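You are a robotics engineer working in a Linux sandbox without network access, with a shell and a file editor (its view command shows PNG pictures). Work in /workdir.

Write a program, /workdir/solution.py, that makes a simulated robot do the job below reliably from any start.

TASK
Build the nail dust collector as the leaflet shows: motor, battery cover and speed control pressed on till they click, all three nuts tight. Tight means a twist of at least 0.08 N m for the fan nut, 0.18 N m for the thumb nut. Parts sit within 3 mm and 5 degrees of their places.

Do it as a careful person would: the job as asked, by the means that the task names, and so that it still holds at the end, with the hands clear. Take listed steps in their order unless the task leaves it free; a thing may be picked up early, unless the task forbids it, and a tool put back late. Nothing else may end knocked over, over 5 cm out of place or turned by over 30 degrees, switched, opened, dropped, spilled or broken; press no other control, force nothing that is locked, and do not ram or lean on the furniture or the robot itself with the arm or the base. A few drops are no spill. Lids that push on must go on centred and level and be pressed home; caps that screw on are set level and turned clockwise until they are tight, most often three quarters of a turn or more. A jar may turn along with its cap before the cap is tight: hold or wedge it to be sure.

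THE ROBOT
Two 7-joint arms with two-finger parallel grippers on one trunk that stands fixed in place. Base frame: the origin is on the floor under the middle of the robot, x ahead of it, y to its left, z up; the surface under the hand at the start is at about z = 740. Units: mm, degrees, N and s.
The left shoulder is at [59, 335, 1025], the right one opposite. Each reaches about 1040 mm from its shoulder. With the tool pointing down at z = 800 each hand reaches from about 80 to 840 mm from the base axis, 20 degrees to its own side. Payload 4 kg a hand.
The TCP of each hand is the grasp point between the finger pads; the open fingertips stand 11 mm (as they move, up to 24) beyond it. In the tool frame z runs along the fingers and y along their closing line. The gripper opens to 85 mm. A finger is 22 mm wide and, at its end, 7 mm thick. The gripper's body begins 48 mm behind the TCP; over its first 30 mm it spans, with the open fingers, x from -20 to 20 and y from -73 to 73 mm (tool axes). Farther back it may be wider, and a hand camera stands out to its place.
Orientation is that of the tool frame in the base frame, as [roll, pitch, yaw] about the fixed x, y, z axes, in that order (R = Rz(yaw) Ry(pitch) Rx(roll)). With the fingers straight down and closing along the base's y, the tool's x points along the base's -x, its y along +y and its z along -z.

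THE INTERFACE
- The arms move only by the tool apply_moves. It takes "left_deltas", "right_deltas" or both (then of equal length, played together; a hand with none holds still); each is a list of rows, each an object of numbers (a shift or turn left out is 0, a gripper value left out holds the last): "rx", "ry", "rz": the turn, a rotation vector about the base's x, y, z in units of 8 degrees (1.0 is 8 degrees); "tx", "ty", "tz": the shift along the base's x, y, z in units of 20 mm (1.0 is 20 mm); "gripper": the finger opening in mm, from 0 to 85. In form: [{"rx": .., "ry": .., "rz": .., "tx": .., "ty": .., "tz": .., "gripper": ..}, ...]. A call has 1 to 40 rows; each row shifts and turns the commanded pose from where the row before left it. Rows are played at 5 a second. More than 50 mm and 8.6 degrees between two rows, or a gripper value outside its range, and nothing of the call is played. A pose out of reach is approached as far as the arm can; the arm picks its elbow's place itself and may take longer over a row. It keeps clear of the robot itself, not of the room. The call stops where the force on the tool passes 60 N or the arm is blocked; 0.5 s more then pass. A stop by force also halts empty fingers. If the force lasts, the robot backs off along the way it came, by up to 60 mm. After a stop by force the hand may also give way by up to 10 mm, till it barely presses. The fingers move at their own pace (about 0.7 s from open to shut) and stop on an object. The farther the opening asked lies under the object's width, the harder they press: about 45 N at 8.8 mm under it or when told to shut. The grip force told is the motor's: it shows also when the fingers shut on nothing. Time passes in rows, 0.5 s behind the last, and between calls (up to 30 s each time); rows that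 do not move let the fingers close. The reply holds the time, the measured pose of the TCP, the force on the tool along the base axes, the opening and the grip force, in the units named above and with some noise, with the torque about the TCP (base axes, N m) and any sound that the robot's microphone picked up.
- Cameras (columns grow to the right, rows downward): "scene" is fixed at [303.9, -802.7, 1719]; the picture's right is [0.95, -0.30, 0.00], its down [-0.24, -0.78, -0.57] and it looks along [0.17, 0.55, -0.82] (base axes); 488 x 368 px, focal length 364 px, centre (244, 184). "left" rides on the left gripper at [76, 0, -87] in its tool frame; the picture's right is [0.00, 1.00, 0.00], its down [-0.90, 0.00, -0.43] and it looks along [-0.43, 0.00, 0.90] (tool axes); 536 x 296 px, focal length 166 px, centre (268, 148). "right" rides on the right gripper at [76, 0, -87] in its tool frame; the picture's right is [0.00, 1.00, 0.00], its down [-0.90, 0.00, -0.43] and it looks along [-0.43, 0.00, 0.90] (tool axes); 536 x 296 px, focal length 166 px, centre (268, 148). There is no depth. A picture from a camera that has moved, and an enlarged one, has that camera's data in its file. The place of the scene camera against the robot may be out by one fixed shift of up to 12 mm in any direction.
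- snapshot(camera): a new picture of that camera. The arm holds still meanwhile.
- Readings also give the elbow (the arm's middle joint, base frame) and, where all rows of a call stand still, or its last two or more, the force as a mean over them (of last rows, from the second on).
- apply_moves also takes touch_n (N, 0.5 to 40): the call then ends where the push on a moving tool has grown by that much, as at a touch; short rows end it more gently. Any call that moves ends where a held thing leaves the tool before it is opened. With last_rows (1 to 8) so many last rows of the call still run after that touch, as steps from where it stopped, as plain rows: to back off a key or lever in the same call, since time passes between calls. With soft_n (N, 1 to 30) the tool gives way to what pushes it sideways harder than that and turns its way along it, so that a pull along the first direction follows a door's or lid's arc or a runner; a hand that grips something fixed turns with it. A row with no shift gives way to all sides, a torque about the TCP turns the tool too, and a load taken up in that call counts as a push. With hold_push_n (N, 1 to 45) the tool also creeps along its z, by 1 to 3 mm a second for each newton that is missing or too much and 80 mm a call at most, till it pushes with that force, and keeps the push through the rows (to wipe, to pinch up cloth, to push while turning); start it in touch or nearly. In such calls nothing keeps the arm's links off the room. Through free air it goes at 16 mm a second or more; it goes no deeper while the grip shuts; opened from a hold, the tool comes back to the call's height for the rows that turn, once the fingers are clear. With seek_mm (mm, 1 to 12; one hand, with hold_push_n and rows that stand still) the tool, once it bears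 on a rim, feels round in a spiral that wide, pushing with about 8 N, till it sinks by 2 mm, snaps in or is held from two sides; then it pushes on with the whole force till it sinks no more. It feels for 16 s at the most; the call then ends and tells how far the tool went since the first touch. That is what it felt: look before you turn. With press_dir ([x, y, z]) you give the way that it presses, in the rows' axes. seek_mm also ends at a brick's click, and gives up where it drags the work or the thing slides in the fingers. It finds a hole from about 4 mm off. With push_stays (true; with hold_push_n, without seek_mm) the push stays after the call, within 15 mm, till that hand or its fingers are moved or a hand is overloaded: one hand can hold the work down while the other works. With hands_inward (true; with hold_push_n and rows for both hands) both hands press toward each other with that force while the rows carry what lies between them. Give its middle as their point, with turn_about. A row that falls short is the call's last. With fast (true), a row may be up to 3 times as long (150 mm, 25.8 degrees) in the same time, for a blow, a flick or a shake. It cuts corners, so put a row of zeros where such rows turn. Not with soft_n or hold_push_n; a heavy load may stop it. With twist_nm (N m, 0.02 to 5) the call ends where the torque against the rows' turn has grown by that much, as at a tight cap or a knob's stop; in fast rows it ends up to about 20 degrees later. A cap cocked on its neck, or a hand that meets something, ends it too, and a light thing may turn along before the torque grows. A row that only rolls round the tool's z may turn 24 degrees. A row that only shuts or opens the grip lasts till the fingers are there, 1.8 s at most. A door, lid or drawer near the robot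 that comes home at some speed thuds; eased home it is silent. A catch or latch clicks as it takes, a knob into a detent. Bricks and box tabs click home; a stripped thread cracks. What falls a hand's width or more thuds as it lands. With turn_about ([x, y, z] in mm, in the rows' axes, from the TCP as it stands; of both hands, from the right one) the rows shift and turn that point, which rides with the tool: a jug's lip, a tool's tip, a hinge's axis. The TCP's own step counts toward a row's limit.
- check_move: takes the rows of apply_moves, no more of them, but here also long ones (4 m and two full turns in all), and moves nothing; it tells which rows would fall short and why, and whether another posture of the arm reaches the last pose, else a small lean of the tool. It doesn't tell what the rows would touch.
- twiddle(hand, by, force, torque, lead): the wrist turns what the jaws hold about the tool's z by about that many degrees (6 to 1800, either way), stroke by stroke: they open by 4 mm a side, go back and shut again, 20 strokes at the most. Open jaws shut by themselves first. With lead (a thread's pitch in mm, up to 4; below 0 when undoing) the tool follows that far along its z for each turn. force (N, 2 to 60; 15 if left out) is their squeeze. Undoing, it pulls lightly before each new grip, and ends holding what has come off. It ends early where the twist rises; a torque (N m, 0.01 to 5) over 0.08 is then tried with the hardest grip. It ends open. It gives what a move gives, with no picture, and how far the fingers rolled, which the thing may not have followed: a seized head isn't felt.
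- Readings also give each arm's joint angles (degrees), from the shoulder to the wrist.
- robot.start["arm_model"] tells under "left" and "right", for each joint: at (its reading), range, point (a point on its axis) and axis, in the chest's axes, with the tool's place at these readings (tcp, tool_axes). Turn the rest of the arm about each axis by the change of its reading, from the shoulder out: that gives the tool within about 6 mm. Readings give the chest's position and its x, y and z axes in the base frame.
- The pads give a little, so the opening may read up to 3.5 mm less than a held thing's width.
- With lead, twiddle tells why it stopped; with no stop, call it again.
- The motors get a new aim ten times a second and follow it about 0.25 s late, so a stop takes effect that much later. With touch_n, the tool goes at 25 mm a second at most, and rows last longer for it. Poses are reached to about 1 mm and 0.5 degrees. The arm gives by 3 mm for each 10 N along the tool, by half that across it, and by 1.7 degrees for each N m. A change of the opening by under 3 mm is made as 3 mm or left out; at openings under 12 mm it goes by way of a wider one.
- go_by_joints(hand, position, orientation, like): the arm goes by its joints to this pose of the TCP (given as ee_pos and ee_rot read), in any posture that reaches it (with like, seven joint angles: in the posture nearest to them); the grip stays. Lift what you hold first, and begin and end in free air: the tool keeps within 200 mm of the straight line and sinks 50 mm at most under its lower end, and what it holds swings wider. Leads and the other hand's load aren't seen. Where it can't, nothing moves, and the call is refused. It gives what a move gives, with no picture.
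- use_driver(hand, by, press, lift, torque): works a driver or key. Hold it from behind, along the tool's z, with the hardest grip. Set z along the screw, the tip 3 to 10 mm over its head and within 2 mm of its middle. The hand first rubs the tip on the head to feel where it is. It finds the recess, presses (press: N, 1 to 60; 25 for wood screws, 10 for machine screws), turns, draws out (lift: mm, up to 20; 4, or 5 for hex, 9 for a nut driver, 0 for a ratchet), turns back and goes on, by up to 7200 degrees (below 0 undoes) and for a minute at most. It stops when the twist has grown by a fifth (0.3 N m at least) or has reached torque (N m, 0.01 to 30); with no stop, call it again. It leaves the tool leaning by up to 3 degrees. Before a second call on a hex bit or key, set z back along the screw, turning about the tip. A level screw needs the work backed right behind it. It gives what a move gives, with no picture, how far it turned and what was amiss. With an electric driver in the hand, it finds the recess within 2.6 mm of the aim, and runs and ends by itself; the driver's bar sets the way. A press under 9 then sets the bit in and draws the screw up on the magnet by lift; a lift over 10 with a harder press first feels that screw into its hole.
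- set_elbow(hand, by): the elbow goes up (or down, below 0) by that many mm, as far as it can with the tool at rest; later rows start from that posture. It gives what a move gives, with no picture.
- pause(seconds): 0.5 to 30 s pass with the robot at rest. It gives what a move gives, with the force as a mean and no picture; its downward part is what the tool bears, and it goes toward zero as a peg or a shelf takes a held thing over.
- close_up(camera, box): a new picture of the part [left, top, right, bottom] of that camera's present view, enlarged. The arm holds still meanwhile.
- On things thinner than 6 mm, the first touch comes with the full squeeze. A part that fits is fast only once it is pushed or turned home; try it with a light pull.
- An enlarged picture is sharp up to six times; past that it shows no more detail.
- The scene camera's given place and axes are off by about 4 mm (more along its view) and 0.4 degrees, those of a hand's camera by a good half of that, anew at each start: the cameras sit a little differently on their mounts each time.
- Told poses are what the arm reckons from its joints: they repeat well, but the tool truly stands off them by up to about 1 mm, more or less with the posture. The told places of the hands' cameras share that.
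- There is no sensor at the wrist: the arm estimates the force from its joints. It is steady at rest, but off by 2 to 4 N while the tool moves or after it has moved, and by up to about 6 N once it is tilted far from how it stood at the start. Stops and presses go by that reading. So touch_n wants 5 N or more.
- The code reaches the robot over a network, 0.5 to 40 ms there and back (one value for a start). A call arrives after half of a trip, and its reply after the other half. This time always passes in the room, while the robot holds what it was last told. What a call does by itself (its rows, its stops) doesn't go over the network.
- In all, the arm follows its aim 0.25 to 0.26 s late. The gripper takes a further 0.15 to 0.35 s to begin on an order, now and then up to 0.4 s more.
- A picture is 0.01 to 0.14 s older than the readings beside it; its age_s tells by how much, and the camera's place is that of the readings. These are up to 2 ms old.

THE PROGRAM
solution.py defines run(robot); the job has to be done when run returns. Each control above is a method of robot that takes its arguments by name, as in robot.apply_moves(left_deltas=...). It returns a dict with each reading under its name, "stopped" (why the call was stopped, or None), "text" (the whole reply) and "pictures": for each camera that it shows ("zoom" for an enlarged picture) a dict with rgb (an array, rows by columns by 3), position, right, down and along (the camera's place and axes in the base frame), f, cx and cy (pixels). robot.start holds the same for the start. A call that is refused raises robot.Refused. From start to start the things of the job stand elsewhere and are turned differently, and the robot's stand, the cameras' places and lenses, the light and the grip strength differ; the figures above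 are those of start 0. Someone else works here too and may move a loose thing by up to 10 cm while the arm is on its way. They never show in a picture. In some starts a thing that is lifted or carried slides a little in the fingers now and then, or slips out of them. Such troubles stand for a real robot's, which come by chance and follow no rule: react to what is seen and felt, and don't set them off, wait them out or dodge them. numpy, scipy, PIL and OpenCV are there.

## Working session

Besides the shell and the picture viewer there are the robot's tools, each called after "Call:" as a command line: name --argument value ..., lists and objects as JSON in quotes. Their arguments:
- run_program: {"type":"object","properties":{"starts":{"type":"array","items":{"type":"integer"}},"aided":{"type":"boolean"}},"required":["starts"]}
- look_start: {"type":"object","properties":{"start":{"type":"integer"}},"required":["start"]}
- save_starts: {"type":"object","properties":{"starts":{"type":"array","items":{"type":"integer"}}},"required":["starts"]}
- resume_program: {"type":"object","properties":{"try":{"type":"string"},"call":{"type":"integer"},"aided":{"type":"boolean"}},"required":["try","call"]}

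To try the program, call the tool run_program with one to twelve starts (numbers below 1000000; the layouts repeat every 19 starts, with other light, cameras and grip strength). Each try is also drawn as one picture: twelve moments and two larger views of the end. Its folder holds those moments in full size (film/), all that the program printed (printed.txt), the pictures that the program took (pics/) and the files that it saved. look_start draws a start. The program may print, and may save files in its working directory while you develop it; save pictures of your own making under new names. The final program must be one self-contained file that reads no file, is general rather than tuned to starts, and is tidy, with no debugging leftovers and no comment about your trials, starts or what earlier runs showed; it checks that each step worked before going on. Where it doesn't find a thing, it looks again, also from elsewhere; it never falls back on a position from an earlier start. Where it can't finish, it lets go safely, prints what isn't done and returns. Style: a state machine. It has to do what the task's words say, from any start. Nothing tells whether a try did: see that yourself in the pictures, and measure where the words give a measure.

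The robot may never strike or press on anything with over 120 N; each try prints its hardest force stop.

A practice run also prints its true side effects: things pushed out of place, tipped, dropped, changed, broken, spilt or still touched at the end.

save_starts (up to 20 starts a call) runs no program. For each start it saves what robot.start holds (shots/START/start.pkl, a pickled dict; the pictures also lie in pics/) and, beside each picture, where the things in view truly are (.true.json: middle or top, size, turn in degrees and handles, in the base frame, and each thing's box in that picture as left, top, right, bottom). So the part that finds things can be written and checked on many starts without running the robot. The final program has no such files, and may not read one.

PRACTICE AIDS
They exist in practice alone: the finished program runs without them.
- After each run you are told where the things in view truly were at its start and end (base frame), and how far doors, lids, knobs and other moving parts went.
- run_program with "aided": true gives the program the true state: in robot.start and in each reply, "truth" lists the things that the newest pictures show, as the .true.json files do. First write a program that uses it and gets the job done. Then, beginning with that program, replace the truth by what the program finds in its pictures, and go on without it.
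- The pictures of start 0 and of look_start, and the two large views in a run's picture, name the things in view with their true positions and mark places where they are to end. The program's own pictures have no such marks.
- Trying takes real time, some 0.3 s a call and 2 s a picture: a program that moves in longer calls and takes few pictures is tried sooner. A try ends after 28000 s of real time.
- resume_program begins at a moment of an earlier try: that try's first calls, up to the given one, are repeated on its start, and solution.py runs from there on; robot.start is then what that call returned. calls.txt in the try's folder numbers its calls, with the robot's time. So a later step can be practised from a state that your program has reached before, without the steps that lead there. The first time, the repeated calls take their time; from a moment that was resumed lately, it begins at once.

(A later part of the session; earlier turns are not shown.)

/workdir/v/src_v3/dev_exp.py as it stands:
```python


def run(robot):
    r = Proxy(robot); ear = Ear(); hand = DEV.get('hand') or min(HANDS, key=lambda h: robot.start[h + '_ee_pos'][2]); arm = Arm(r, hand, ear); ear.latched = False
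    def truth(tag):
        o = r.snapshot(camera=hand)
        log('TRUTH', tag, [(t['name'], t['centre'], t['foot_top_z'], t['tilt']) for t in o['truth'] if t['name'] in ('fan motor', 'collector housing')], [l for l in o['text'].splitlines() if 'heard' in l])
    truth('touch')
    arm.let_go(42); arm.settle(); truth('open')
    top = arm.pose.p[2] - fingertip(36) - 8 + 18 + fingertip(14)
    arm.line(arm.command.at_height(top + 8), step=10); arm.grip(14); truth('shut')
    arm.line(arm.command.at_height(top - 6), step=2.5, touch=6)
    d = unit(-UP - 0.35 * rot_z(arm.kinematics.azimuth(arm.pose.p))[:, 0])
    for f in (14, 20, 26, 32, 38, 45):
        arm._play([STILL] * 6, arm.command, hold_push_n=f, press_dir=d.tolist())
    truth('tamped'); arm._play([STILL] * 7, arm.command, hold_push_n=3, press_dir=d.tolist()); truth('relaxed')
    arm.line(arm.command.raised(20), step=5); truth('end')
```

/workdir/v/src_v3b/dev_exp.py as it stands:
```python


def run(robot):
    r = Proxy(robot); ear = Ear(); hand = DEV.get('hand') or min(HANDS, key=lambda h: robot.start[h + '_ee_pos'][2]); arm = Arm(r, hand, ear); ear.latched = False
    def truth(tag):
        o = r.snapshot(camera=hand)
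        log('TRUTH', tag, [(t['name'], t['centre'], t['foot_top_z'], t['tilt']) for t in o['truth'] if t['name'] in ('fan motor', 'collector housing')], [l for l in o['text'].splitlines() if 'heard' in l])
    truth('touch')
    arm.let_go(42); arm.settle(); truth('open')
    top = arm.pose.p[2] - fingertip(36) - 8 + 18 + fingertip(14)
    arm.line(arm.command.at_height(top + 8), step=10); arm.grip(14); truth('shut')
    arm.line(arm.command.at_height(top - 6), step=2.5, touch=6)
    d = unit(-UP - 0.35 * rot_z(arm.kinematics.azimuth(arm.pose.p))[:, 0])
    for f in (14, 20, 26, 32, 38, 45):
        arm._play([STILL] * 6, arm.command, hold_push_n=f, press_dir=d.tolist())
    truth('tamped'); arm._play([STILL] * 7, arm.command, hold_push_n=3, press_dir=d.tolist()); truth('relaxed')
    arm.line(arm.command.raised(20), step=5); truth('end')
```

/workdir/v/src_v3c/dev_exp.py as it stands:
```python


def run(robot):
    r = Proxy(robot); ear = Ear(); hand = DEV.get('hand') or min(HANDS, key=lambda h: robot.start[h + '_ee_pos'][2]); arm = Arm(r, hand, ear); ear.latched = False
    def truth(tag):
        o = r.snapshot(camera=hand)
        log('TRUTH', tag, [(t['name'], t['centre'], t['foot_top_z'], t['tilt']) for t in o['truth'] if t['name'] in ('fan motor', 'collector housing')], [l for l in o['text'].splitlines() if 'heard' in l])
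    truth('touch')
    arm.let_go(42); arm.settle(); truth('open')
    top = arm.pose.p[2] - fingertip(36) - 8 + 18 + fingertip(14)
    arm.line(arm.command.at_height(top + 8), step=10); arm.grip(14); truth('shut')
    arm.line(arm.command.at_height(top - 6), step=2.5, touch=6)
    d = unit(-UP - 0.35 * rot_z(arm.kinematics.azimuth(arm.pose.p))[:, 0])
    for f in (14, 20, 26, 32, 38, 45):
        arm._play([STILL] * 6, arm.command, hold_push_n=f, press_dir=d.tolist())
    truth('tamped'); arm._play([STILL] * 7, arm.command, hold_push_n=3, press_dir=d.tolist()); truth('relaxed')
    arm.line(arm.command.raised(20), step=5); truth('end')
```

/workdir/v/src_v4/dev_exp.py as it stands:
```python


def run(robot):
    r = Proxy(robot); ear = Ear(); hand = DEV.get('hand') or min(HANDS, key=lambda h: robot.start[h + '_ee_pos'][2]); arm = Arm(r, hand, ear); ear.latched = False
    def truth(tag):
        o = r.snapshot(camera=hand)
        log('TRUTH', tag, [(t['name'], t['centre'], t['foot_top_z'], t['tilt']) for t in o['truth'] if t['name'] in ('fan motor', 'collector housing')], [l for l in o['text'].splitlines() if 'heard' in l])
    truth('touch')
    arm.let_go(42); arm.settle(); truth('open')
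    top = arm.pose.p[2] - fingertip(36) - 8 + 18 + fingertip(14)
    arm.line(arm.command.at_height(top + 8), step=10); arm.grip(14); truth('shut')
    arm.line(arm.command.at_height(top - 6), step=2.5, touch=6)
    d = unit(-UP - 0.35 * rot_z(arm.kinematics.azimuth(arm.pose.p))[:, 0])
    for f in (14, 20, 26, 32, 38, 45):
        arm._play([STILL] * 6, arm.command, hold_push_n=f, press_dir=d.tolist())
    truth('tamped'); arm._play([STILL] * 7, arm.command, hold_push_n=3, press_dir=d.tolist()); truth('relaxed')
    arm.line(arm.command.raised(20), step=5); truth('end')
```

```bash
cd /workdir; cat src/f_job.py
```

```text
# ----------------------------------------------------------------------------
# The job
# ----------------------------------------------------------------------------

State = enum.Enum("State", "SURVEY CALIBRATE PLAN EXAMINE SIGHT APPROACH GRASP CARRY SET_DOWN INSERT "
                           "SCREW RELEASE TAMP RETAKE CHECK RECOVER RESUME FINISH END")

SURVEY_HEIGHT = TABLE + 430
STATIONS = ((420, 250), (730, 200), (730, -400), (420, -400))
MORE_STATIONS = ((600, -620), (330, -80), (760, -100), (600, 420), (840, -420), (300, -600), (840, 200))
MOST_TRIES = 40
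SCREW_PUSH = 14


def ring_search():
    """Level offsets to try, from the middle outward."""
    return [np.zeros(3), *level(np.vstack([ring(0.9, 6), ring(1.8, 10)]), 0)]


def nudge(attempt):
    """A small level offset, another one for each attempt."""
    return rot_z(137 * attempt)[:, 0] * 0.5 * bool(attempt)


class Job:
    """The state machine; each state is a method that returns the next state."""

    def __init__(self, robot):
        self.ear = Ear()
        self.arms = [Arm(robot, name, self.ear) for name in HANDS]
        self.world = World()
        self.views = []
        self.move = None
        self.first_seat = None
        self.thread_left = 0.0
        self.came_down_at = 0.0
        self.presses = 0
        self.tries = 0
        self.reason = "too many tries"

    def run(self):
        state = State.SURVEY
        while state is not State.END and self.tries < MOST_TRIES + 12:
            try:
                state = getattr(self, state.name.lower())()
            except (Trouble, ValueError, cv2.error) as trouble:
                print(f"{state.name.lower()}: {trouble}")
                if isinstance(trouble, Slipped):
                    self.move.part.pose = self.arm.pose @ self.move.grasp.inverse()
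                elif self.move:
                    self.move.arm.failed.append((self.move.part.pose @ self.move.grasp).R)
                self.tries += 1
                self.reason = str(trouble)
                state = State.RECOVER if self.tries < MOST_TRIES + 8 else State.FINISH
        left = [step.kind.name for step in STEPS[self.world.done:]]
        print(f"Not done: {', '.join(left)} ({self.reason})." if left else "The dust collector is built.")

    # Moving about ------------------------------------------------------------

    def held(self):
        """The part in the hand, brought to its present pose, or None."""
        if not self.arm.held_width:
            return None
        self.move.part.pose = self.arm.pose @ self.move.grasp.inverse()
        return self.move.part

    def goal(self):
        """Where the part of the present move is to go."""
        return self.world.housing.pose @ self.move.goal if self.move.final else self.move.goal

    def safe_height(self, *tools):
        """The height at which the hand, turned like these poses, passes over all things with what it holds."""
        part, hang = self.held(), 25.0
        for tool in tools if part else ():
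            hang = max(hang, tool.p[2] - Body(part.shape, tool @ self.move.grasp.inverse()).bottom)
        return self.world.ceiling(but=part) + hang

    def travel(self, arm, goal):
        """Takes a hand to above the goal: over all things, and round the leaflet."""
        height = self.safe_height(arm.command, goal)
        over = goal.at_height(max(goal.p[2], height))
        leaflet = self.world.first(LEAFLET)
        front = leaflet.pose.p[0] - 10 if leaflet else math.inf

        def in_front(pose):
            beyond = pose.p[0] - front - max(pose.p[2] - height, 0)
            return pose.shifted(vec(-beyond, 0, 0)) if beyond > 5 else pose

        arm.rise(height)
        if in_front(arm.command) is not arm.command:
            arm.glide(in_front(arm.command))
        arm.jump(in_front(over))
        if in_front(over) is not over:
            arm.glide(over)

    def park(self, arm):
        berth = Pose((300, math.copysign(480, arm.kinematics.shoulder[1]), TABLE + 260), tool_down(0))
        if norm(arm.command.p - berth.p) > 20:
            self.travel(arm, berth)

    def employ(self, arm):
        """Makes way for this arm."""
        for other in self.arms:
            if other is not arm:
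                self.park(other)
        self.arm = arm

    def employ_nearest(self, point):
        self.employ(min(self.arms, key=lambda arm: norm((arm.kinematics.shoulder[:2] - point[:2]))))

    def put_back(self):
        """Changes the present move to one that sets the part down on a free spot."""
        move = self.move
        as_held = [(0.0, move.grasp, resting(move.part.kind, move.goal.R))]
        instead = plan_set_down(self.world, self.arm, self.held(), as_held, lambda pose: 0.0)
        if instead is None:
            raise Trouble(f"there was no room to set the {move.part.kind.name} down")
        self.move = instead
        return State.CARRY

    def take_as_flipped(self):
        """Notes that the held part is on its head."""
        move, flip = self.move, self.move.part.kind.flip
        grasp = flip @ move.grasp
        move.grasp = Grasp(grasp.p, grasp.R, move.grasp.width)
        move.goal, self.first_seat, move.part.fallen = move.goal @ flip, self.first_seat @ flip, True

    def press_home(self):
        """Bears down ever harder till the catch takes, and works against the arm's giving way sideways."""
        arm, shifted = self.arm, np.zeros(3)
        touch = Pose(arm.pose.p, arm.command.R)
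        for force in (12, 19, 26, 33, 39, 45, 45):
            if not self.ear.latched:
                shift = (touch.p - arm.pose.p) * vec(1, 1, 0)
                arm.push(force, shift, to_rotvec(touch.R @ arm.pose.R.T))
                shifted += shift
        arm.push(3, -shifted, to_rotvec(touch.R @ arm.command.R.T))
        self.presses = 0 if self.ear.latched else self.presses + 1

    def stud_holds(self):
        """Whether what the present nut goes on is fast; the motor can be levered out of its catch."""
        return self.ear.latched or self.move.part.kind is not FAN_NUT

    def relatch(self, over_nut):
        """Presses the motor home again from beside its nut, through the roots of the fan's blades."""
        arm, (opening, height) = self.arm, FAN.shoulder
        print("the fan motor has come loose")
        fan = next(thing for thing in self.world.things() if thing.kind is FAN)
        down = fan.pose.p[2] + height + fingertip(opening)
        arm.grip(opening)
        arm.trim(Pose(over_nut, arm.command.R))
        arm.line(arm.command.at_height(down - 6), step=2.5, touch=6)
        if arm.pose.p[2] > down + 5:
            raise Trouble("the fingers did not get past the fan's hub")
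        self.press_home()
        arm.line(arm.command.at_height(over_nut[2]), step=4)

    # Looking -----------------------------------------------------------------

    def view_from(self, spot):
        """Takes a view of the table from high above a spot, by the nearer hand."""
        self.employ_nearest(spot)
        R = tool_down(0, 11)
        self.travel(self.arm, Pose(vec(*spot, SURVEY_HEIGHT) - R @ CAMERA.p, R))
        self.views.append(self.arm.overview())
        if self.world.calibrated:
            self.world.review(self.views[-1])

    def look_round(self, point):
        """Takes stock of what lies about a point under the hand."""
        view = self.arm.look(level(ring(170, 8, point[:2]), TABLE))
        self.world.review(view, self.held())
        self.world.discover([view], SURE)

    def locate(self, thing, play):
        """Fits a thing that should be under the hand, within that play of its pose."""
        view = self.arm.look(thing.cloud, max(play[:3]) + 4)
        self.held()
        return view, fit([view], thing, self.world.things(but=thing), play)

    def locate_housing(self):
        """Makes sure of the housing's pose from above it, unless too much of it is hidden."""
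        housing = self.world.housing
        _, found = self.locate(housing, housing.play(8, 3))
        if found.seen < 0.08:
            return
        if found.support < 0.68:
            housing.pose = self.locate(housing, housing.play(25, 8))[1].pose
            found = max(found, self.locate(housing, housing.play(8, 3))[1], key=lambda other: other.support)
        housing.pose = found.pose
        if found.support < 0.5:
            self.world.lose(housing)
            raise Trouble("the housing was not where it had been")

    def seat_in_hand(self, searching):
        """The pose in the tool frame at which the held part is seen; far from the expected one if clearly so."""
        self.arm.settle()
        part, tool = self.held(), self.arm.pose
        view = self.arm.look(part.cloud[np.linalg.norm(part.cloud - tool.p, axis=1) < 95], 10)
        pose = tool @ self.first_seat if searching else part.pose
        spin = spin_of_fan(view, pose, tool) if part.kind is FAN else Pose()
        part = Thing(part.kind, pose @ spin)
        found = fit([view], part, [], (1.2, 0.6, 1.2, 0, 2, 0), tool)
        far = fit([view], part, [], (9, 0.6, 9, 0, 16, 0), tool) if searching else found
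        return tool.inverse() @ (far if far.support > found.support + 0.1 else found).pose @ spin.inverse()

    def follow_slide(self):
        """Corrects the grasp if the part has slid in the fingers; returns by how much it has turned."""
        seat, grasp = self.seat_in_hand(True), self.move.grasp
        slide = seat @ self.first_seat.inverse()
        turn = norm(to_rotvec(slide.R))
        if turn < 2.5:
            slide = Pose(slide.p * (np.abs(slide.p) > 1.5))
        if norm(slide.p) > 2.3 or turn >= 2.5:
            print(f"the {self.move.part.kind.name} has slid in the fingers")
            corrected = grasp @ slide.inverse()
            grasp.p, grasp.R, self.first_seat = corrected.p, orthonormal(corrected.R), seat
        return turn

    def axis_of_nut(self, foot):
        """Rolls the open hand back by half a turn and finds the nut from both sides, so that the errors cancel."""
        nut, points = self.move.part, []
        for turn in (0, -180):
            if turn:
                self.arm.roll(turn)
            nut.pose = self.goal().at_height(foot)
            _, found = self.locate(nut, nut.play(2, 0))
            points += [found.pose.p] if found.support > 0.5 else []
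        return np.mean(points, 0) if len(points) == 2 else None

    # States ------------------------------------------------------------------

    def survey(self):
        """Looks for what is lacking: where it was last, then all over the table."""
        world, self.views = self.world, []
        needed = (HOUSING, world.step.kind) if world.calibrated else (HOUSING,)
        if world.calibrated and world.lost_at is not None:
            self.view_from(world.lost_at[:2])
            world.discover(self.views, SURE)
            if not world.lacking():
                return State.PLAN
        for spots in [STATIONS] + [[spot] for spot in MORE_STATIONS]:
            for spot in spots:
                self.view_from(spot)
            world.discover(self.views, SURE)
            world.discover(self.views, LIKELY)
            world.lost_at = None
            if world.calibrated and world.housing:
                world.guess(self.views)
            if all(map(world.first, needed)):
                return State.PLAN if world.calibrated else State.CALIBRATE
        kind = next(kind for kind in needed if not world.first(kind))
        world.known, world.dismissed = [], []
        self.tries += MOST_TRIES // 2
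        raise Trouble(f"the {kind.name} was not found")

    def calibrate(self):
        """Each hand looks at the housing from three sides to learn how its camera sits."""
        world, housing = self.world, self.world.housing
        centre = housing.pose(vec(-25, -35, 40))
        for arm in sorted(self.arms, key=lambda arm: arm is not self.arm):
            self.employ(arm)
            views, arm.lens.mount = [], CAMERA
            for turn in (-120, 0, 120):
                R = tool_down(arm.kinematics.azimuth(centre) + turn)
                tool = Pose(centre + UP * 150 - 15 * R[:, 0], R)
                self.travel(arm, arm.kinematics.within_reach(tool, centre) or tool)
                views.append(arm.look(housing.cloud, 16))
            found = calibrate(views, housing, world.things(but=housing))
            if found.support < 0.55:
                arm.lens.mount = CAMERA
                world.dismiss(housing)
                raise Trouble("the housing looked different from different sides")
            housing.pose = found.pose
        world.calibrated = True
        world.discover(self.views, SURE)
        world.area = ConvexHull(np.vstack([t.cloud[:, :2] for t in world.known if t.kind is not LEAFLET]))
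        world.discover(self.views, LIKELY)
        return State.PLAN

    def plan(self):
        """Chooses the next move for the present step."""
        world, self.move = self.world, None
        self.tries += 1
        if world.done == len(STEPS) or self.tries > MOST_TRIES:
            return State.FINISH
        if world.lost_at is not None or not (world.calibrated and world.housing and world.first(world.step.kind)):
            return State.SURVEY
        if any(part.in_doubt for part in world.loose):
            return State.EXAMINE
        self.move = plan_move(world, self.arms, self.arm)
        if self.move is None:
            world.lose(world.first(world.step.kind))
            raise Trouble(f"there was no room to take the {world.step.kind.name}")
        self.employ(self.move.arm)
        if self.move.final and norm((self.move.part.pose.p - self.goal().p)[:2]) < 3:
            return State.RESUME
        blocks_view = self.move.final and self.move.part.shape.radius > 60
        return State.SIGHT if blocks_view else State.APPROACH

    def examine(self):
        """Looks from three sides at a part that may have fallen, to tell how it lies."""
        world, views = self.world, []
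        part = next(part for part in world.loose if part.in_doubt)
        self.employ_nearest(part.middle)
        self.arm.grip(85)
        for tool in vantages(world, self.arm, part):
            self.travel(self.arm, tool)
            views.append(self.arm.look(part.middle + level(ring(part.shape.radius, 8), 0), 30))
        found = make_out(views, part, world.things(but=part)) if views else None
        if found is None:
            world.dismiss(part)
            raise Trouble(f"what seemed to be the {part.kind.name} could not be made out")
        part.in_doubt, part.pose = norm(found.middle - part.middle) > 30, found.pose
        return State.PLAN

    def sight(self):
        """Looks at the place before a part that would hide it is in the hand."""
        self.travel(self.arm, self.goal() @ self.move.grasp)
        self.locate_housing()
        return State.APPROACH

    def approach(self):
        """Goes over the part and makes sure that it and its neighbours are still there."""
        part, before = self.move.part, set(self.world.known)
        self.travel(self.arm, part.pose @ self.move.grasp)
        self.look_round(part.pose.p)
        return State.GRASP if set(self.world.known) == before else State.PLAN

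    def grasp(self):
        """Looks closely at the part and at what stands near the fingers' way, and takes it."""
        world, arm, part, grasp = self.world, self.arm, self.move.part, self.move.grasp
        hand = Body(hand_shape(grasp.opening), part.pose @ grasp)
        closing = hand.pose.R[:, 1]
        away = (UP - closing * closing[2]) / (1 - closing[2] ** 2)
        clear = part.top + 8 - hand.bottom
        arm.lower(hand.pose.shifted(away * (clear + 15)), grasp.opening)
        for thing in [t for t in world.loose if t is not part and hand.gap([t]) < 8] + [part]:
            view, found = self.locate(thing, thing.play(6, 7))
            if found.seen > 0.2 and found.support > 0.35:
                thing.pose = found.pose
            elif found.seen > 0.2 and thing is part:
                world.lose(part)
                raise Trouble(f"the {part.kind.name} was not where it had been seen")
        if part.kind is BATTERY and part.fallen and shows_minus(view, part):
            part.pose = part.pose @ BATTERY.flip
            return State.PLAN
        tool = part.pose @ grasp
        if room_for(arm, tool, grasp.opening, world.things(but=part)) < part.least_room - 1.5:
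            return State.PLAN
        arm.lower(tool.shifted(away * clear))
        arm.lower(tool)
        arm.hold(grasp.width)
        grasp.p = grasp(tool.inverse()(arm.pose.p) * vec(1, 0, 1))
        self.first_seat = self.seat_in_hand(False)
        arm.line(arm.command.raised(clear), step=12)
        return State.CARRY

    def carry(self):
        """Takes the part to above its goal; a nut arrives wound back for its first stroke."""
        world, arm, move = self.world, self.arm, self.move
        wind = STROKE / 2 if move.final and world.step.screws else 0.0
        self.travel(arm, self.goal() @ upright(0, 0, 0, -wind) @ move.grasp)
        if wind:
            arm.roll(-wind)
        if move.final:
            self.locate_housing()
            return State.INSERT
        self.look_round(move.goal.p)
        hand = Body(hand_shape(move.grasp.opening), move.goal @ move.grasp)
        if min(body.gap(world.things(but=move.part)) for body in (hand, Body(move.part.shape, move.goal))) < 2:
            raise Trouble("the spot on the table was taken")
        return State.SET_DOWN

    def set_down(self):
        """Rests the part on the table by feel and lets go of it.

        Where it bears too high or too low, and did so on the last spot too, it has slid in the fingers.
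        """
        world, arm, move = self.world, self.arm, self.move
        world.shunned.append(Thing(move.part.kind, move.goal))
        arm.line((move.goal @ move.grasp).raised(85), step=25)
        touched = arm.line((move.goal @ move.grasp).raised(22), step=5, touch=10)
        if not touched:
            self.follow_slide()
            touched = arm.line((move.goal @ move.grasp).raised(-30), step=2, touch=6)
        before, self.came_down_at = self.came_down_at, arm.pose.p[2] - (move.goal @ move.grasp).p[2]
        slid = abs(self.came_down_at) > 6
        if not touched or slid and abs(self.came_down_at - before) > 5:
            raise Trouble("the part did not come down on the table")
        arm.let_go(move.grasp.opening)
        world.shunned.pop()
        move.part.fallen |= slid
        move.part.pose, move.part.in_doubt, self.came_down_at = move.goal, move.part.fallen, 0.0
        arm.line(arm.command.raised(70), step=12)
        return State.PLAN

    def insert(self):
        """Lowers the part till it bears; where that is on a rim, it tries again beside."""
        arm, step = self.arm, self.world.step
        arm.lower((self.goal() @ self.move.grasp).raised(step.entry + 16))
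        if self.follow_slide() >= 2.5:
            return self.put_back()
        seat = (self.goal() @ self.move.grasp).shifted(nudge(self.presses))
        self.ear.latched &= not step.clicks
        self.thread_left = step.rest
        for offset in ring_search():
            tool = seat.shifted(offset)
            arm.creep(tool.raised(step.entry + 8))
            arm.creep(tool.raised(step.entry + 4))
            if step.sinks:
                arm.line(arm.command.raised(-4), step=2, touch=6)
                return State.RELEASE
            if not arm.line(arm.command.at_height(tool.p[2] + step.rest - 12), step=2.5, touch=7):
                raise Trouble("the part met nothing where it should rest")
            if step.rest + 3 < arm.pose.p[2] - seat.p[2] < step.entry - 4:
                arm.push(14)
            if step.screws and arm.pose.p[2] - seat.p[2] < step.rest - 3.5:
                self.take_as_flipped()
                raise Trouble(f"the {step.kind.name} found no thread")
            if arm.pose.p[2] - seat.p[2] < step.rest + min(3, (step.entry - step.rest) / 2):
                return State.SCREW if step.screws else State.RELEASE
            arm.line(arm.command.at_height(tool.p[2] + step.entry + 12), step=10)
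        if step.kind is FAN_NUT and self.move.part.fallen:
            self.take_as_flipped()
        raise Trouble(f"the {step.kind.name} did not go in")

    def screw(self):
        """Turns the nut stroke by stroke till its twist has stopped the hand three times running."""
        arm, move = self.arm, self.move
        move.placed = True
        start, turns, stops = Pose(arm.pose.p, arm.command.R), 0.0, 0
        shallow = move.grasp.p[2] - move.part.kind.tips - fingertip(move.grasp.width)
        thread = self.thread_left
        for stroke in range(40):
            arm.line(arm.command.shifted(arm.bearing * SCREW_PUSH * GIVE))
            went = arm.roll(STROKE, STROKE / 360, *((12, 0.45) if turns < thread - 2.3 else (8, 0.28)))
            stops = 0 if not arm.stopped else stops * (went < 40) + self.stud_holds()
            turns += went / 360
            self.thread_left = max(thread - turns, 0.01)
            arm.let_go(move.grasp.width + 8)
            if not self.stud_holds():
                self.relatch(start.raised(self.thread_left - thread).p)
            if stops >= (3 if turns > thread - 1.2 else 5) and self.stud_holds():
                return State.RELEASE
            if turns > thread + 3:
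                break
            if stroke == 0 and went > 180:
                axis, went = self.axis_of_nut(self.goal().p[2] + self.thread_left), went - 180
                start = start if axis is None else Pose((*axis[:2], start.p[2]), start.R)
            if went:
                arm.roll(-went)
            if shallow > 1.5:
                start, shallow = start.raised(-shallow), 0.0
            arm.trim(start.raised(self.thread_left - thread))
            arm.hold(move.grasp.width)
        raise Trouble(f"the {move.part.kind.name} did not get tight")

    def release(self):
        """Lets go of the part in its place and draws the fingers off it."""
        arm, step, move = self.arm, self.world.step, self.move
        move.placed = True
        if arm.held_width:
            if arm.force > 9:
                arm.push(3)
            arm.let_go(move.grasp.opening - (0 if step.sinks else 6))
        move.part.pose = self.goal()
        arm.line(arm.command.at_height(move.part.top + step.rest + fingertip(0) + 8), step=10)
        return State.TAMP if step.clicks or step.sinks else State.CHECK

    def tamp(self):
        """Presses on the part with the fingertips till it is down and latched."""
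        arm, step = self.arm, self.world.step
        opening, height = step.kind.shoulder
        down = self.goal().p[2] + height + fingertip(opening)
        arm.grip(opening)
        if arm.opening > opening + 4:
            arm.line(arm.command.at_height(down - 30), step=2.5, touch=6)
            arm.let_go(self.move.grasp.opening)
            raise Trouble("something had stuck between the fingers")
        arm.line(arm.command.at_height(down - 6), step=2.5, touch=6)
        if step.clicks:
            self.press_home()
        if step.clicks and self.ear.latched or arm.pose.p[2] > down + 2:
            arm.push(15)
            arm.push(3)
        high = arm.pose.p[2] - down
        arm.line(arm.command.at_height(self.move.part.top + fingertip(0) + 25), step=10)
        arm.grip(60)
        if step.clicks and not self.ear.latched:
            if abs(high) < 3 and self.tries < MOST_TRIES:
                return State.RETAKE
            raise Trouble(f"there was no click under the {step.kind.name}")
        if abs(high) > 3:
            raise Trouble(f"the {step.kind.name} did not go down")
        return State.CHECK

    def retake(self):
        """Lifts a part that went down without a click, to put it in anew."""
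        arm, move = self.arm, self.move
        print(f"there was no click under the {move.part.kind.name}")
        self.tries += 1
        arm.grip(move.grasp.opening - 6)
        arm.lower(self.goal() @ move.grasp)
        arm.hold(move.grasp.width)
        self.first_seat = self.seat_in_hand(False)
        if arm.line(arm.command.raised(self.world.step.entry + 20), step=3, touch=6):
            raise Trouble(f"the {move.part.kind.name} was stuck")
        move.placed = False
        return State.INSERT

    def check(self):
        """Looks whether the part sits in its place."""
        world, part = self.world, self.move.part
        self.arm.rise(self.safe_height())
        self.locate_housing()
        part.pose = self.goal()
        _, found = self.locate(part, part.play(5, 8))
        if found.support < 0.3:
            raise Trouble(f"the {part.kind.name} was not seen in its place")
        print(f"the {part.kind.name} is in")
        world.known.remove(part)
        world.done += 1
        self.tries, self.presses, self.reason = 0, 0, "too many tries"
        for arm in self.arms:
            arm.failed.clear()
        return State.PLAN

    def recover(self):
        """Gets the hand clear after a trouble, and puts back what it still holds."""
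        arm, move = self.arm, self.move
        low = arm.held_width and arm.pose.p[2] < self.safe_height() - 25
        if arm.held_width and move.placed or low and arm.line(arm.command.raised(45), step=5, touch=10):
            arm.let_go(move.grasp.opening - 6)
        if arm.held_width:
            return self.put_back()
        if move and arm.opening > move.grasp.width - 5:
            arm.grip(max(arm.opening, move.grasp.opening - 6))
        arm.rise(self.safe_height())
        at_place = move and move.final and self.world.housing and norm((arm.pose.p - self.goal().p)[:2]) < 25
        if at_place and self.tries < MOST_TRIES:
            return State.RESUME
        if move:
            self.world.lose(move.part)
        return State.PLAN

    def resume(self):
        """Looks whether the part has stayed at its place, and takes up its fastening again."""
        arm, step, move = self.arm, self.world.step, self.move
        arm.grip(move.grasp.opening)
        self.travel(arm, self.goal() @ upright(0, 0, 0, -STROKE / 2 * step.screws) @ move.grasp)
        if step.screws:
            arm.roll(-STROKE / 2)
        self.locate_housing()
        move.part.pose = self.goal().raised(step.rest / 2)
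        _, found = self.locate(move.part, (0.3, 0.3, step.rest / 2 + 1, 0, 0, step.kind.turn / 2 * step.kind.round))
        if found.support < 0.5 or norm((found.pose.p - self.goal().p)[:2]) > 2.5:
            self.world.lose(move.part)
            return State.PLAN
        self.thread_left = float(np.clip(found.pose.p[2] - self.goal().p[2], 0.01, step.rest))
        self.ear.latched &= move.placed or not step.clicks
        move.part.pose, move.placed = self.goal(), True
        if not step.screws:
            arm.lower((self.goal() @ move.grasp).at_height(move.part.top + step.rest + fingertip(0) + 8))
            return State.TAMP
        arm.lower((self.goal() @ move.grasp).raised(self.thread_left))
        arm.hold(move.grasp.width)
        return State.SCREW

    def finish(self):
        """Sets down what the hand may still hold, and takes both hands out of the way."""
        if self.arm.held_width:
            with contextlib.suppress(Trouble):
                self.arm.line(self.arm.command.at_height(TABLE), step=5, touch=6)
            self.arm.let_go(self.move.grasp.opening)
        for arm in self.arms:
            with contextlib.suppress(Trouble):
                self.park(arm)
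        return State.END


def run(robot):
    Job(robot).run()
```

```bash
cd /workdir; cat exp.py; cat src/dev_exp.py; cat t_yaw.py; cat t_str.py
```

```text
move = job.move; W = move.grasp.width; fan = move.part.kind is FAN_NUT
def T():
    o = r.snapshot(camera=arm.name); L = o['truth']
    n = min((t for t in L if t['name'] == move.part.kind.name), key=lambda t: norm(vec(*t['centre']) - arm.pose.p), default=None)
    b = next((t for t in L if t['name'] == ('fan motor' if fan else 'top grille')), None)
    return 'nut %s base %s' % (n and n['yaw'], b and b['yaw'])
def drop():
    a, w = arm.twist, arm.opening; arm.grip(W + 4); b = arm.twist; t = T(); arm.hold(W)
    log('X DROP yaw %.1f w %.1f mz %+.2f open %+.2f drop %+.2f reclosed %+.2f w %.1f' % (arm.pose.yaw, w, a, b, a - b, arm.twist, arm.opening), t, job.ear.latched)
def step(d):
    arm.roll(d, d / 360); log('X   step %+d yaw %.1f mz %+.2f w %.1f' % (d, arm.pose.yaw, arm.twist, arm.opening), T())
log('X START', T())
if DEV['resume'] == ('051_start85', 661):
    arm.roll(-25); arm.hold(W); arm.roll(255, .7); log('X after', T(), arm.opening); arm.grip(W + 8); arm.roll(-150)
for k in range(5):
    arm.hold(W); log('X grip w %.1f mz %+.2f' % (arm.opening, arm.twist), T())
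    if arm.opening < 24.4: break
    arm.grip(W + 8); arm.roll(10)
drop()
if DEV['resume'] != ('051_start85', 661):
    for k in range(12):
        step(-2)
        if k % 2: drop()
for k in range(30 if fan else 36):
    step(2)
    if k % 2: drop()
arm.grip(W + 8)


def run(robot):
    r = Proxy(robot)
    if 'resumes' in DEV: DEV['resume'] = DEV['resumes'][min(DEV['resumes'], key=lambda c: abs(c - r.start['clock']))]
    if 'resume' in DEV:
        job, name = load_job(*DEV['resume'], r); DEV['calls'] = DEV['resume'][1]
    else:
        if 'arm_model' not in r.start: r.start = dict(pickle.load(open('/workdir/shots/%d/start.pkl' % DEV['layout'], 'rb')), **r.start)
        job = Job(r); job.arm = min(job.arms, key=lambda a: a.pose.p[2])
    arm = job.arm; job.presses = 0; job.came_down_at = 0.0
    def truth(tag):
        o = r.snapshot(camera=arm.name)
        log('TRUTH', tag, job.ear.latched, [(t['name'], t['centre'], t['foot_top_z'], t['tilt'], t['yaw']) for t in o['truth'] if t['name'] in DEV.get('names', ('fan motor', 'fan nut', 'collector housing'))], [l for l in o['text'].splitlines() if 'heard' in l])
    try: exec(open('/workdir/exp.py').read(), dict(globals(), **locals()))
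    except Exception: log(traceback.format_exc())
import sys, re, glob
from t_str import nuts
rows = []
for pat in sys.argv[2:]:
  for f in sorted(glob.glob('runs/%s/log.txt' % pat)):
    run = f.split('/')[1]; L = open(f).read().splitlines(); N = nuts(run); k = -1
    for i, l in enumerate(L):
        if '== SCREW' not in l: continue
        k += 1; n = N[k]
        if n['kind'] != sys.argv[1] or not n['strokes']: continue
        def find(seq, test): return next((x for x in seq if test(x)), None)
        a = find(L[i::-1], lambda x: 'FIT inhand' in x and 'truth-fit' in x); h0 = find(L[i::-1], lambda x: 'FIT  housing' in x)
        j = next((j for j in range(i, len(L)) if '== CHECK' in L[j] or '== PLAN' in L[j]), None)
        if j is None or 'CHECK' not in L[j] or any('== SCREW' in x for x in L[i + 1:j]): continue
        b = find(L[j:j + 9], lambda x: 'FIT' in x and 'nut' in x and 'truth-fit' in x); h1 = find(L[j:j + 9], lambda x: 'FIT  housing' in x)
        if not (a and b and h0 and h1): continue
        ty = lambda x: float(re.search(r'tilt \d+ yaw ([-\d.]+)', x).group(1)); fy = lambda x: float(re.search(r'\] yaw ([-\d.]+)', x).group(1))
        dh = fy(h1) - fy(h0); turn = (ty(a) - ty(b) + dh + 180) % 360 - 180
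        S = n['strokes']
        rows.append((turn, '%s turn %+4.0f dh %+.1f z %s g%d cnt %+4.0f  %s' % (run[:3] + '_' + run[9:], turn, dh, n.get('z'), max(s['b']['g'] for s in S), sum(s['went'] for s in S) - 2160,
                     ' '.join('%d(%+.2f)' % (s['went'], s['e']['mz'] - s['o']['mz']) for s in S[-3:] if s['o']))))
for r in sorted(rows): print(r[1])
import sys, re, glob
def parse(l):
    m = re.search(r'-> \[\s*([-\d.]+)\s+([-\d.]+)\s+([-\d.]+)\s*\] yaw ([-\d.]+) ln ([-\d.]+) F \[\s*([-\d.]+)\s+([-\d.]+)\s+([-\d.]+)\s*\] Mz ([-\d.]+) w ([\d.]+)/(\d+)', l)
    return dict(zip('x y z yaw ln fx fy fz mz w g'.split(), map(float, m.groups()))) if m else None
def nuts(run):
    out, cur = [], None
    L = open('runs/%s/log.txt' % run).read().splitlines()
    for i, l in enumerate(L):
        if '== SCREW' in l: cur = dict(kind=l.split()[-2], strokes=[]); out.append(cur)
        elif cur is not None and 'twist_nm' in l and parse(l):
            b = next(parse(k) for k in L[i - 1::-1] if parse(k)); e = parse(l)
            o = next((parse(k) for k in L[i + 1:i + 5] if re.search(r' g\d+ ', k) and parse(k)), None)
            stop = 'STOP' in l; went = 288 if not stop else 144 + (b['yaw'] - e['yaw'] - 144 + 180) % 360 - 180
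            cur['strokes'].append(dict(went=went, stop=stop, b=b, e=e, o=o, call=re.search(r'#(\d+)', l).group(1)))
        elif cur is not None and 'FIT' in l and 'nut' in l and 'inhand' not in l and ' z [' in l and cur['strokes']: cur['z'] = re.search(r'z \[([\d.]+)', l).group(1)
        elif '== PLAN' in l: cur = None
    return out
if __name__ == '__main__':
    last = int(sys.argv[1]); which = sys.argv[2]
    for pat in sys.argv[3:]:
        for f in sorted(glob.glob('runs/%s/log.txt' % pat)):
            run = f.split('/')[1]
            for n in nuts(run):
                if which != 'all' and n['kind'] != which or not n['strokes']: continue
                S = n['strokes']
                print(run[:3] + '_' + run[9:], n['kind'][0], 'z', n.get('z'), 'g%d' % max(s['b']['g'] for s in S), 'turns %.2f' % (sum(s['went'] for s in S) / 360), '|',
                      ' '.join('%d%s(%+.2f>%+.2f>%+.2f w%.0f>%.0f)' % (s['went'], '' if s['stop'] else '-', s['b']['mz'], s['e']['mz'], s['o']['mz'] if s['o'] else 9, s['b']['w'], s['e']['w']) for s in S[-last:]))
```

```bash
cd /workdir; ls runs | tail -8; grep -h "X DROP\|X grip\|X START\|X after" runs/053*/log.txt | cut -c1-150 | head -40; echo; grep -h "X   step" runs/053*/log.txt | cut -c1-100 | tail -14
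```

```text
051_start80
051_start81
051_start82
051_start83
051_start84
051_start85
052_start82
053_start85
   0.0 X START nut -11.0 base 90.0
1103.9 X after nut 94.0 base 90.0 26.0
1109.5 X grip w 24.0 mz -0.07 nut 89.0 base 90.0
1112.0 X DROP yaw 66.5 w 24.0 mz -0.07 open +0.02 drop -0.09 reclosed +0.11 w 24.0 nut 89.0 base 90.0 True
1116.8 X DROP yaw 62.4 w 24.0 mz +0.13 open +0.01 drop +0.12 reclosed +0.01 w 24.0 nut 84.0 base 90.0 True
1121.4 X DROP yaw 58.4 w 24.0 mz +0.12 open +0.07 drop +0.05 reclosed +0.03 w 24.0 nut 81.0 base 90.0 True
1126.0 X DROP yaw 54.1 w 24.0 mz +0.18 open +0.06 drop +0.12 reclosed -0.05 w 24.0 nut 77.0 base 90.0 True
1130.1 X DROP yaw 50.5 w 24.0 mz +0.09 open +0.02 drop +0.07 reclosed -0.01 w 24.0 nut 73.0 base 90.0 True
1134.5 X DROP yaw 46.3 w 24.0 mz +0.12 open -0.04 drop +0.16 reclosed -0.05 w 24.0 nut 70.0 base 90.0 True
1139.1 X DROP yaw 42.5 w 24.0 mz +0.32 open +0.11 drop +0.21 reclosed +0.28 w 24.0 nut 67.0 base 90.0 True
1143.7 X DROP yaw 38.5 w 24.5 mz +0.36 open +0.01 drop +0.35 reclosed +0.09 w 24.5 nut 63.0 base 90.0 True
1148.1 X DROP yaw 34.3 w 24.5 mz +0.08 open -0.03 drop +0.11 reclosed +0.06 w 24.5 nut 59.0 base 90.0 True
1152.9 X DROP yaw 30.6 w 24.5 mz +0.19 open +0.00 drop +0.19 reclosed +0.07 w 24.5 nut 55.0 base 90.0 True
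1157.3 X DROP yaw 26.5 w 24.5 mz +0.09 open -0.08 drop +0.17 reclosed -0.03 w 24.5 nut 51.0 base 90.0 True
1161.3 X DROP yaw 22.4 w 24.5 mz +0.16 open -0.04 drop +0.20 reclosed +0.08 w 24.5 nut 48.0 base 90.0 True
1165.5 X DROP yaw 18.7 w 24.5 mz +0.31 open +0.06 drop +0.25 reclosed +0.08 w 24.5 nut 44.0 base 90.0 True
1169.9 X DROP yaw 14.5 w 24.5 mz +0.34 open +0.14 drop +0.20 reclosed +0.13 w 24.5 nut 40.0 base 90.0 True
1174.3 X DROP yaw 10.5 w 24.5 mz +0.31 open -0.02 drop +0.33 reclosed +0.15 w 24.5 nut 36.0 base 90.0 True
1178.4 X DROP yaw 6.7 w 24.5 mz +0.27 open -0.03 drop +0.30 reclosed +0.17 w 24.5 nut 33.0 base 90.0 True
1182.5 X DROP yaw 2.5 w 24.8 mz +0.35 open +0.10 drop +0.25 reclosed +0.12 w 24.8 nut 30.0 base 90.0 True
1187.1 X DROP yaw -1.4 w 24.8 mz +0.31 open -0.03 drop +0.34 reclosed +0.14 w 24.8 nut 28.0 base 90.0 True
1191.5 X DROP yaw -5.5 w 25.2 mz +0.35 open +0.03 drop +0.32 reclosed -0.08 w 25.2 nut 28.0 base 90.0 True

1162.0 X   step +2 yaw 20.9 mz +0.25 w 24.5 nut 46.0 base 90.0
1162.8 X   step +2 yaw 18.7 mz +0.31 w 24.5 nut 44.0 base 90.0
1166.2 X   step +2 yaw 16.8 mz +0.20 w 24.5 nut 42.0 base 90.0
1167.0 X   step +2 yaw 14.9 mz +0.34 w 24.5 nut 40.0 base 90.0
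1170.6 X   step +2 yaw 13.0 mz +0.22 w 24.5 nut 38.0 base 90.0
1171.3 X   step +2 yaw 10.8 mz +0.31 w 24.5 nut 36.0 base 90.0
1175.0 X   step +2 yaw 9.0 mz +0.26 w 24.5 nut 35.0 base 90.0
1175.7 X   step +2 yaw 7.1 mz +0.27 w 24.5 nut 33.0 base 90.0
1179.3 X   step +2 yaw 5.0 mz +0.41 w 24.5 nut 32.0 base 90.0
1180.0 X   step +2 yaw 3.1 mz +0.35 w 24.8 nut 30.0 base 90.0
1183.2 X   step +2 yaw 1.1 mz +0.26 w 24.8 nut 29.0 base 90.0
1184.0 X   step +2 yaw -0.9 mz +0.31 w 24.8 nut 28.0 base 90.0
1187.8 X   step +2 yaw -3.0 mz +0.39 w 25.2 nut 28.0 base 90.0
1188.6 X   step +2 yaw -5.0 mz +0.35 w 25.2 nut 28.0 base 90.0
```

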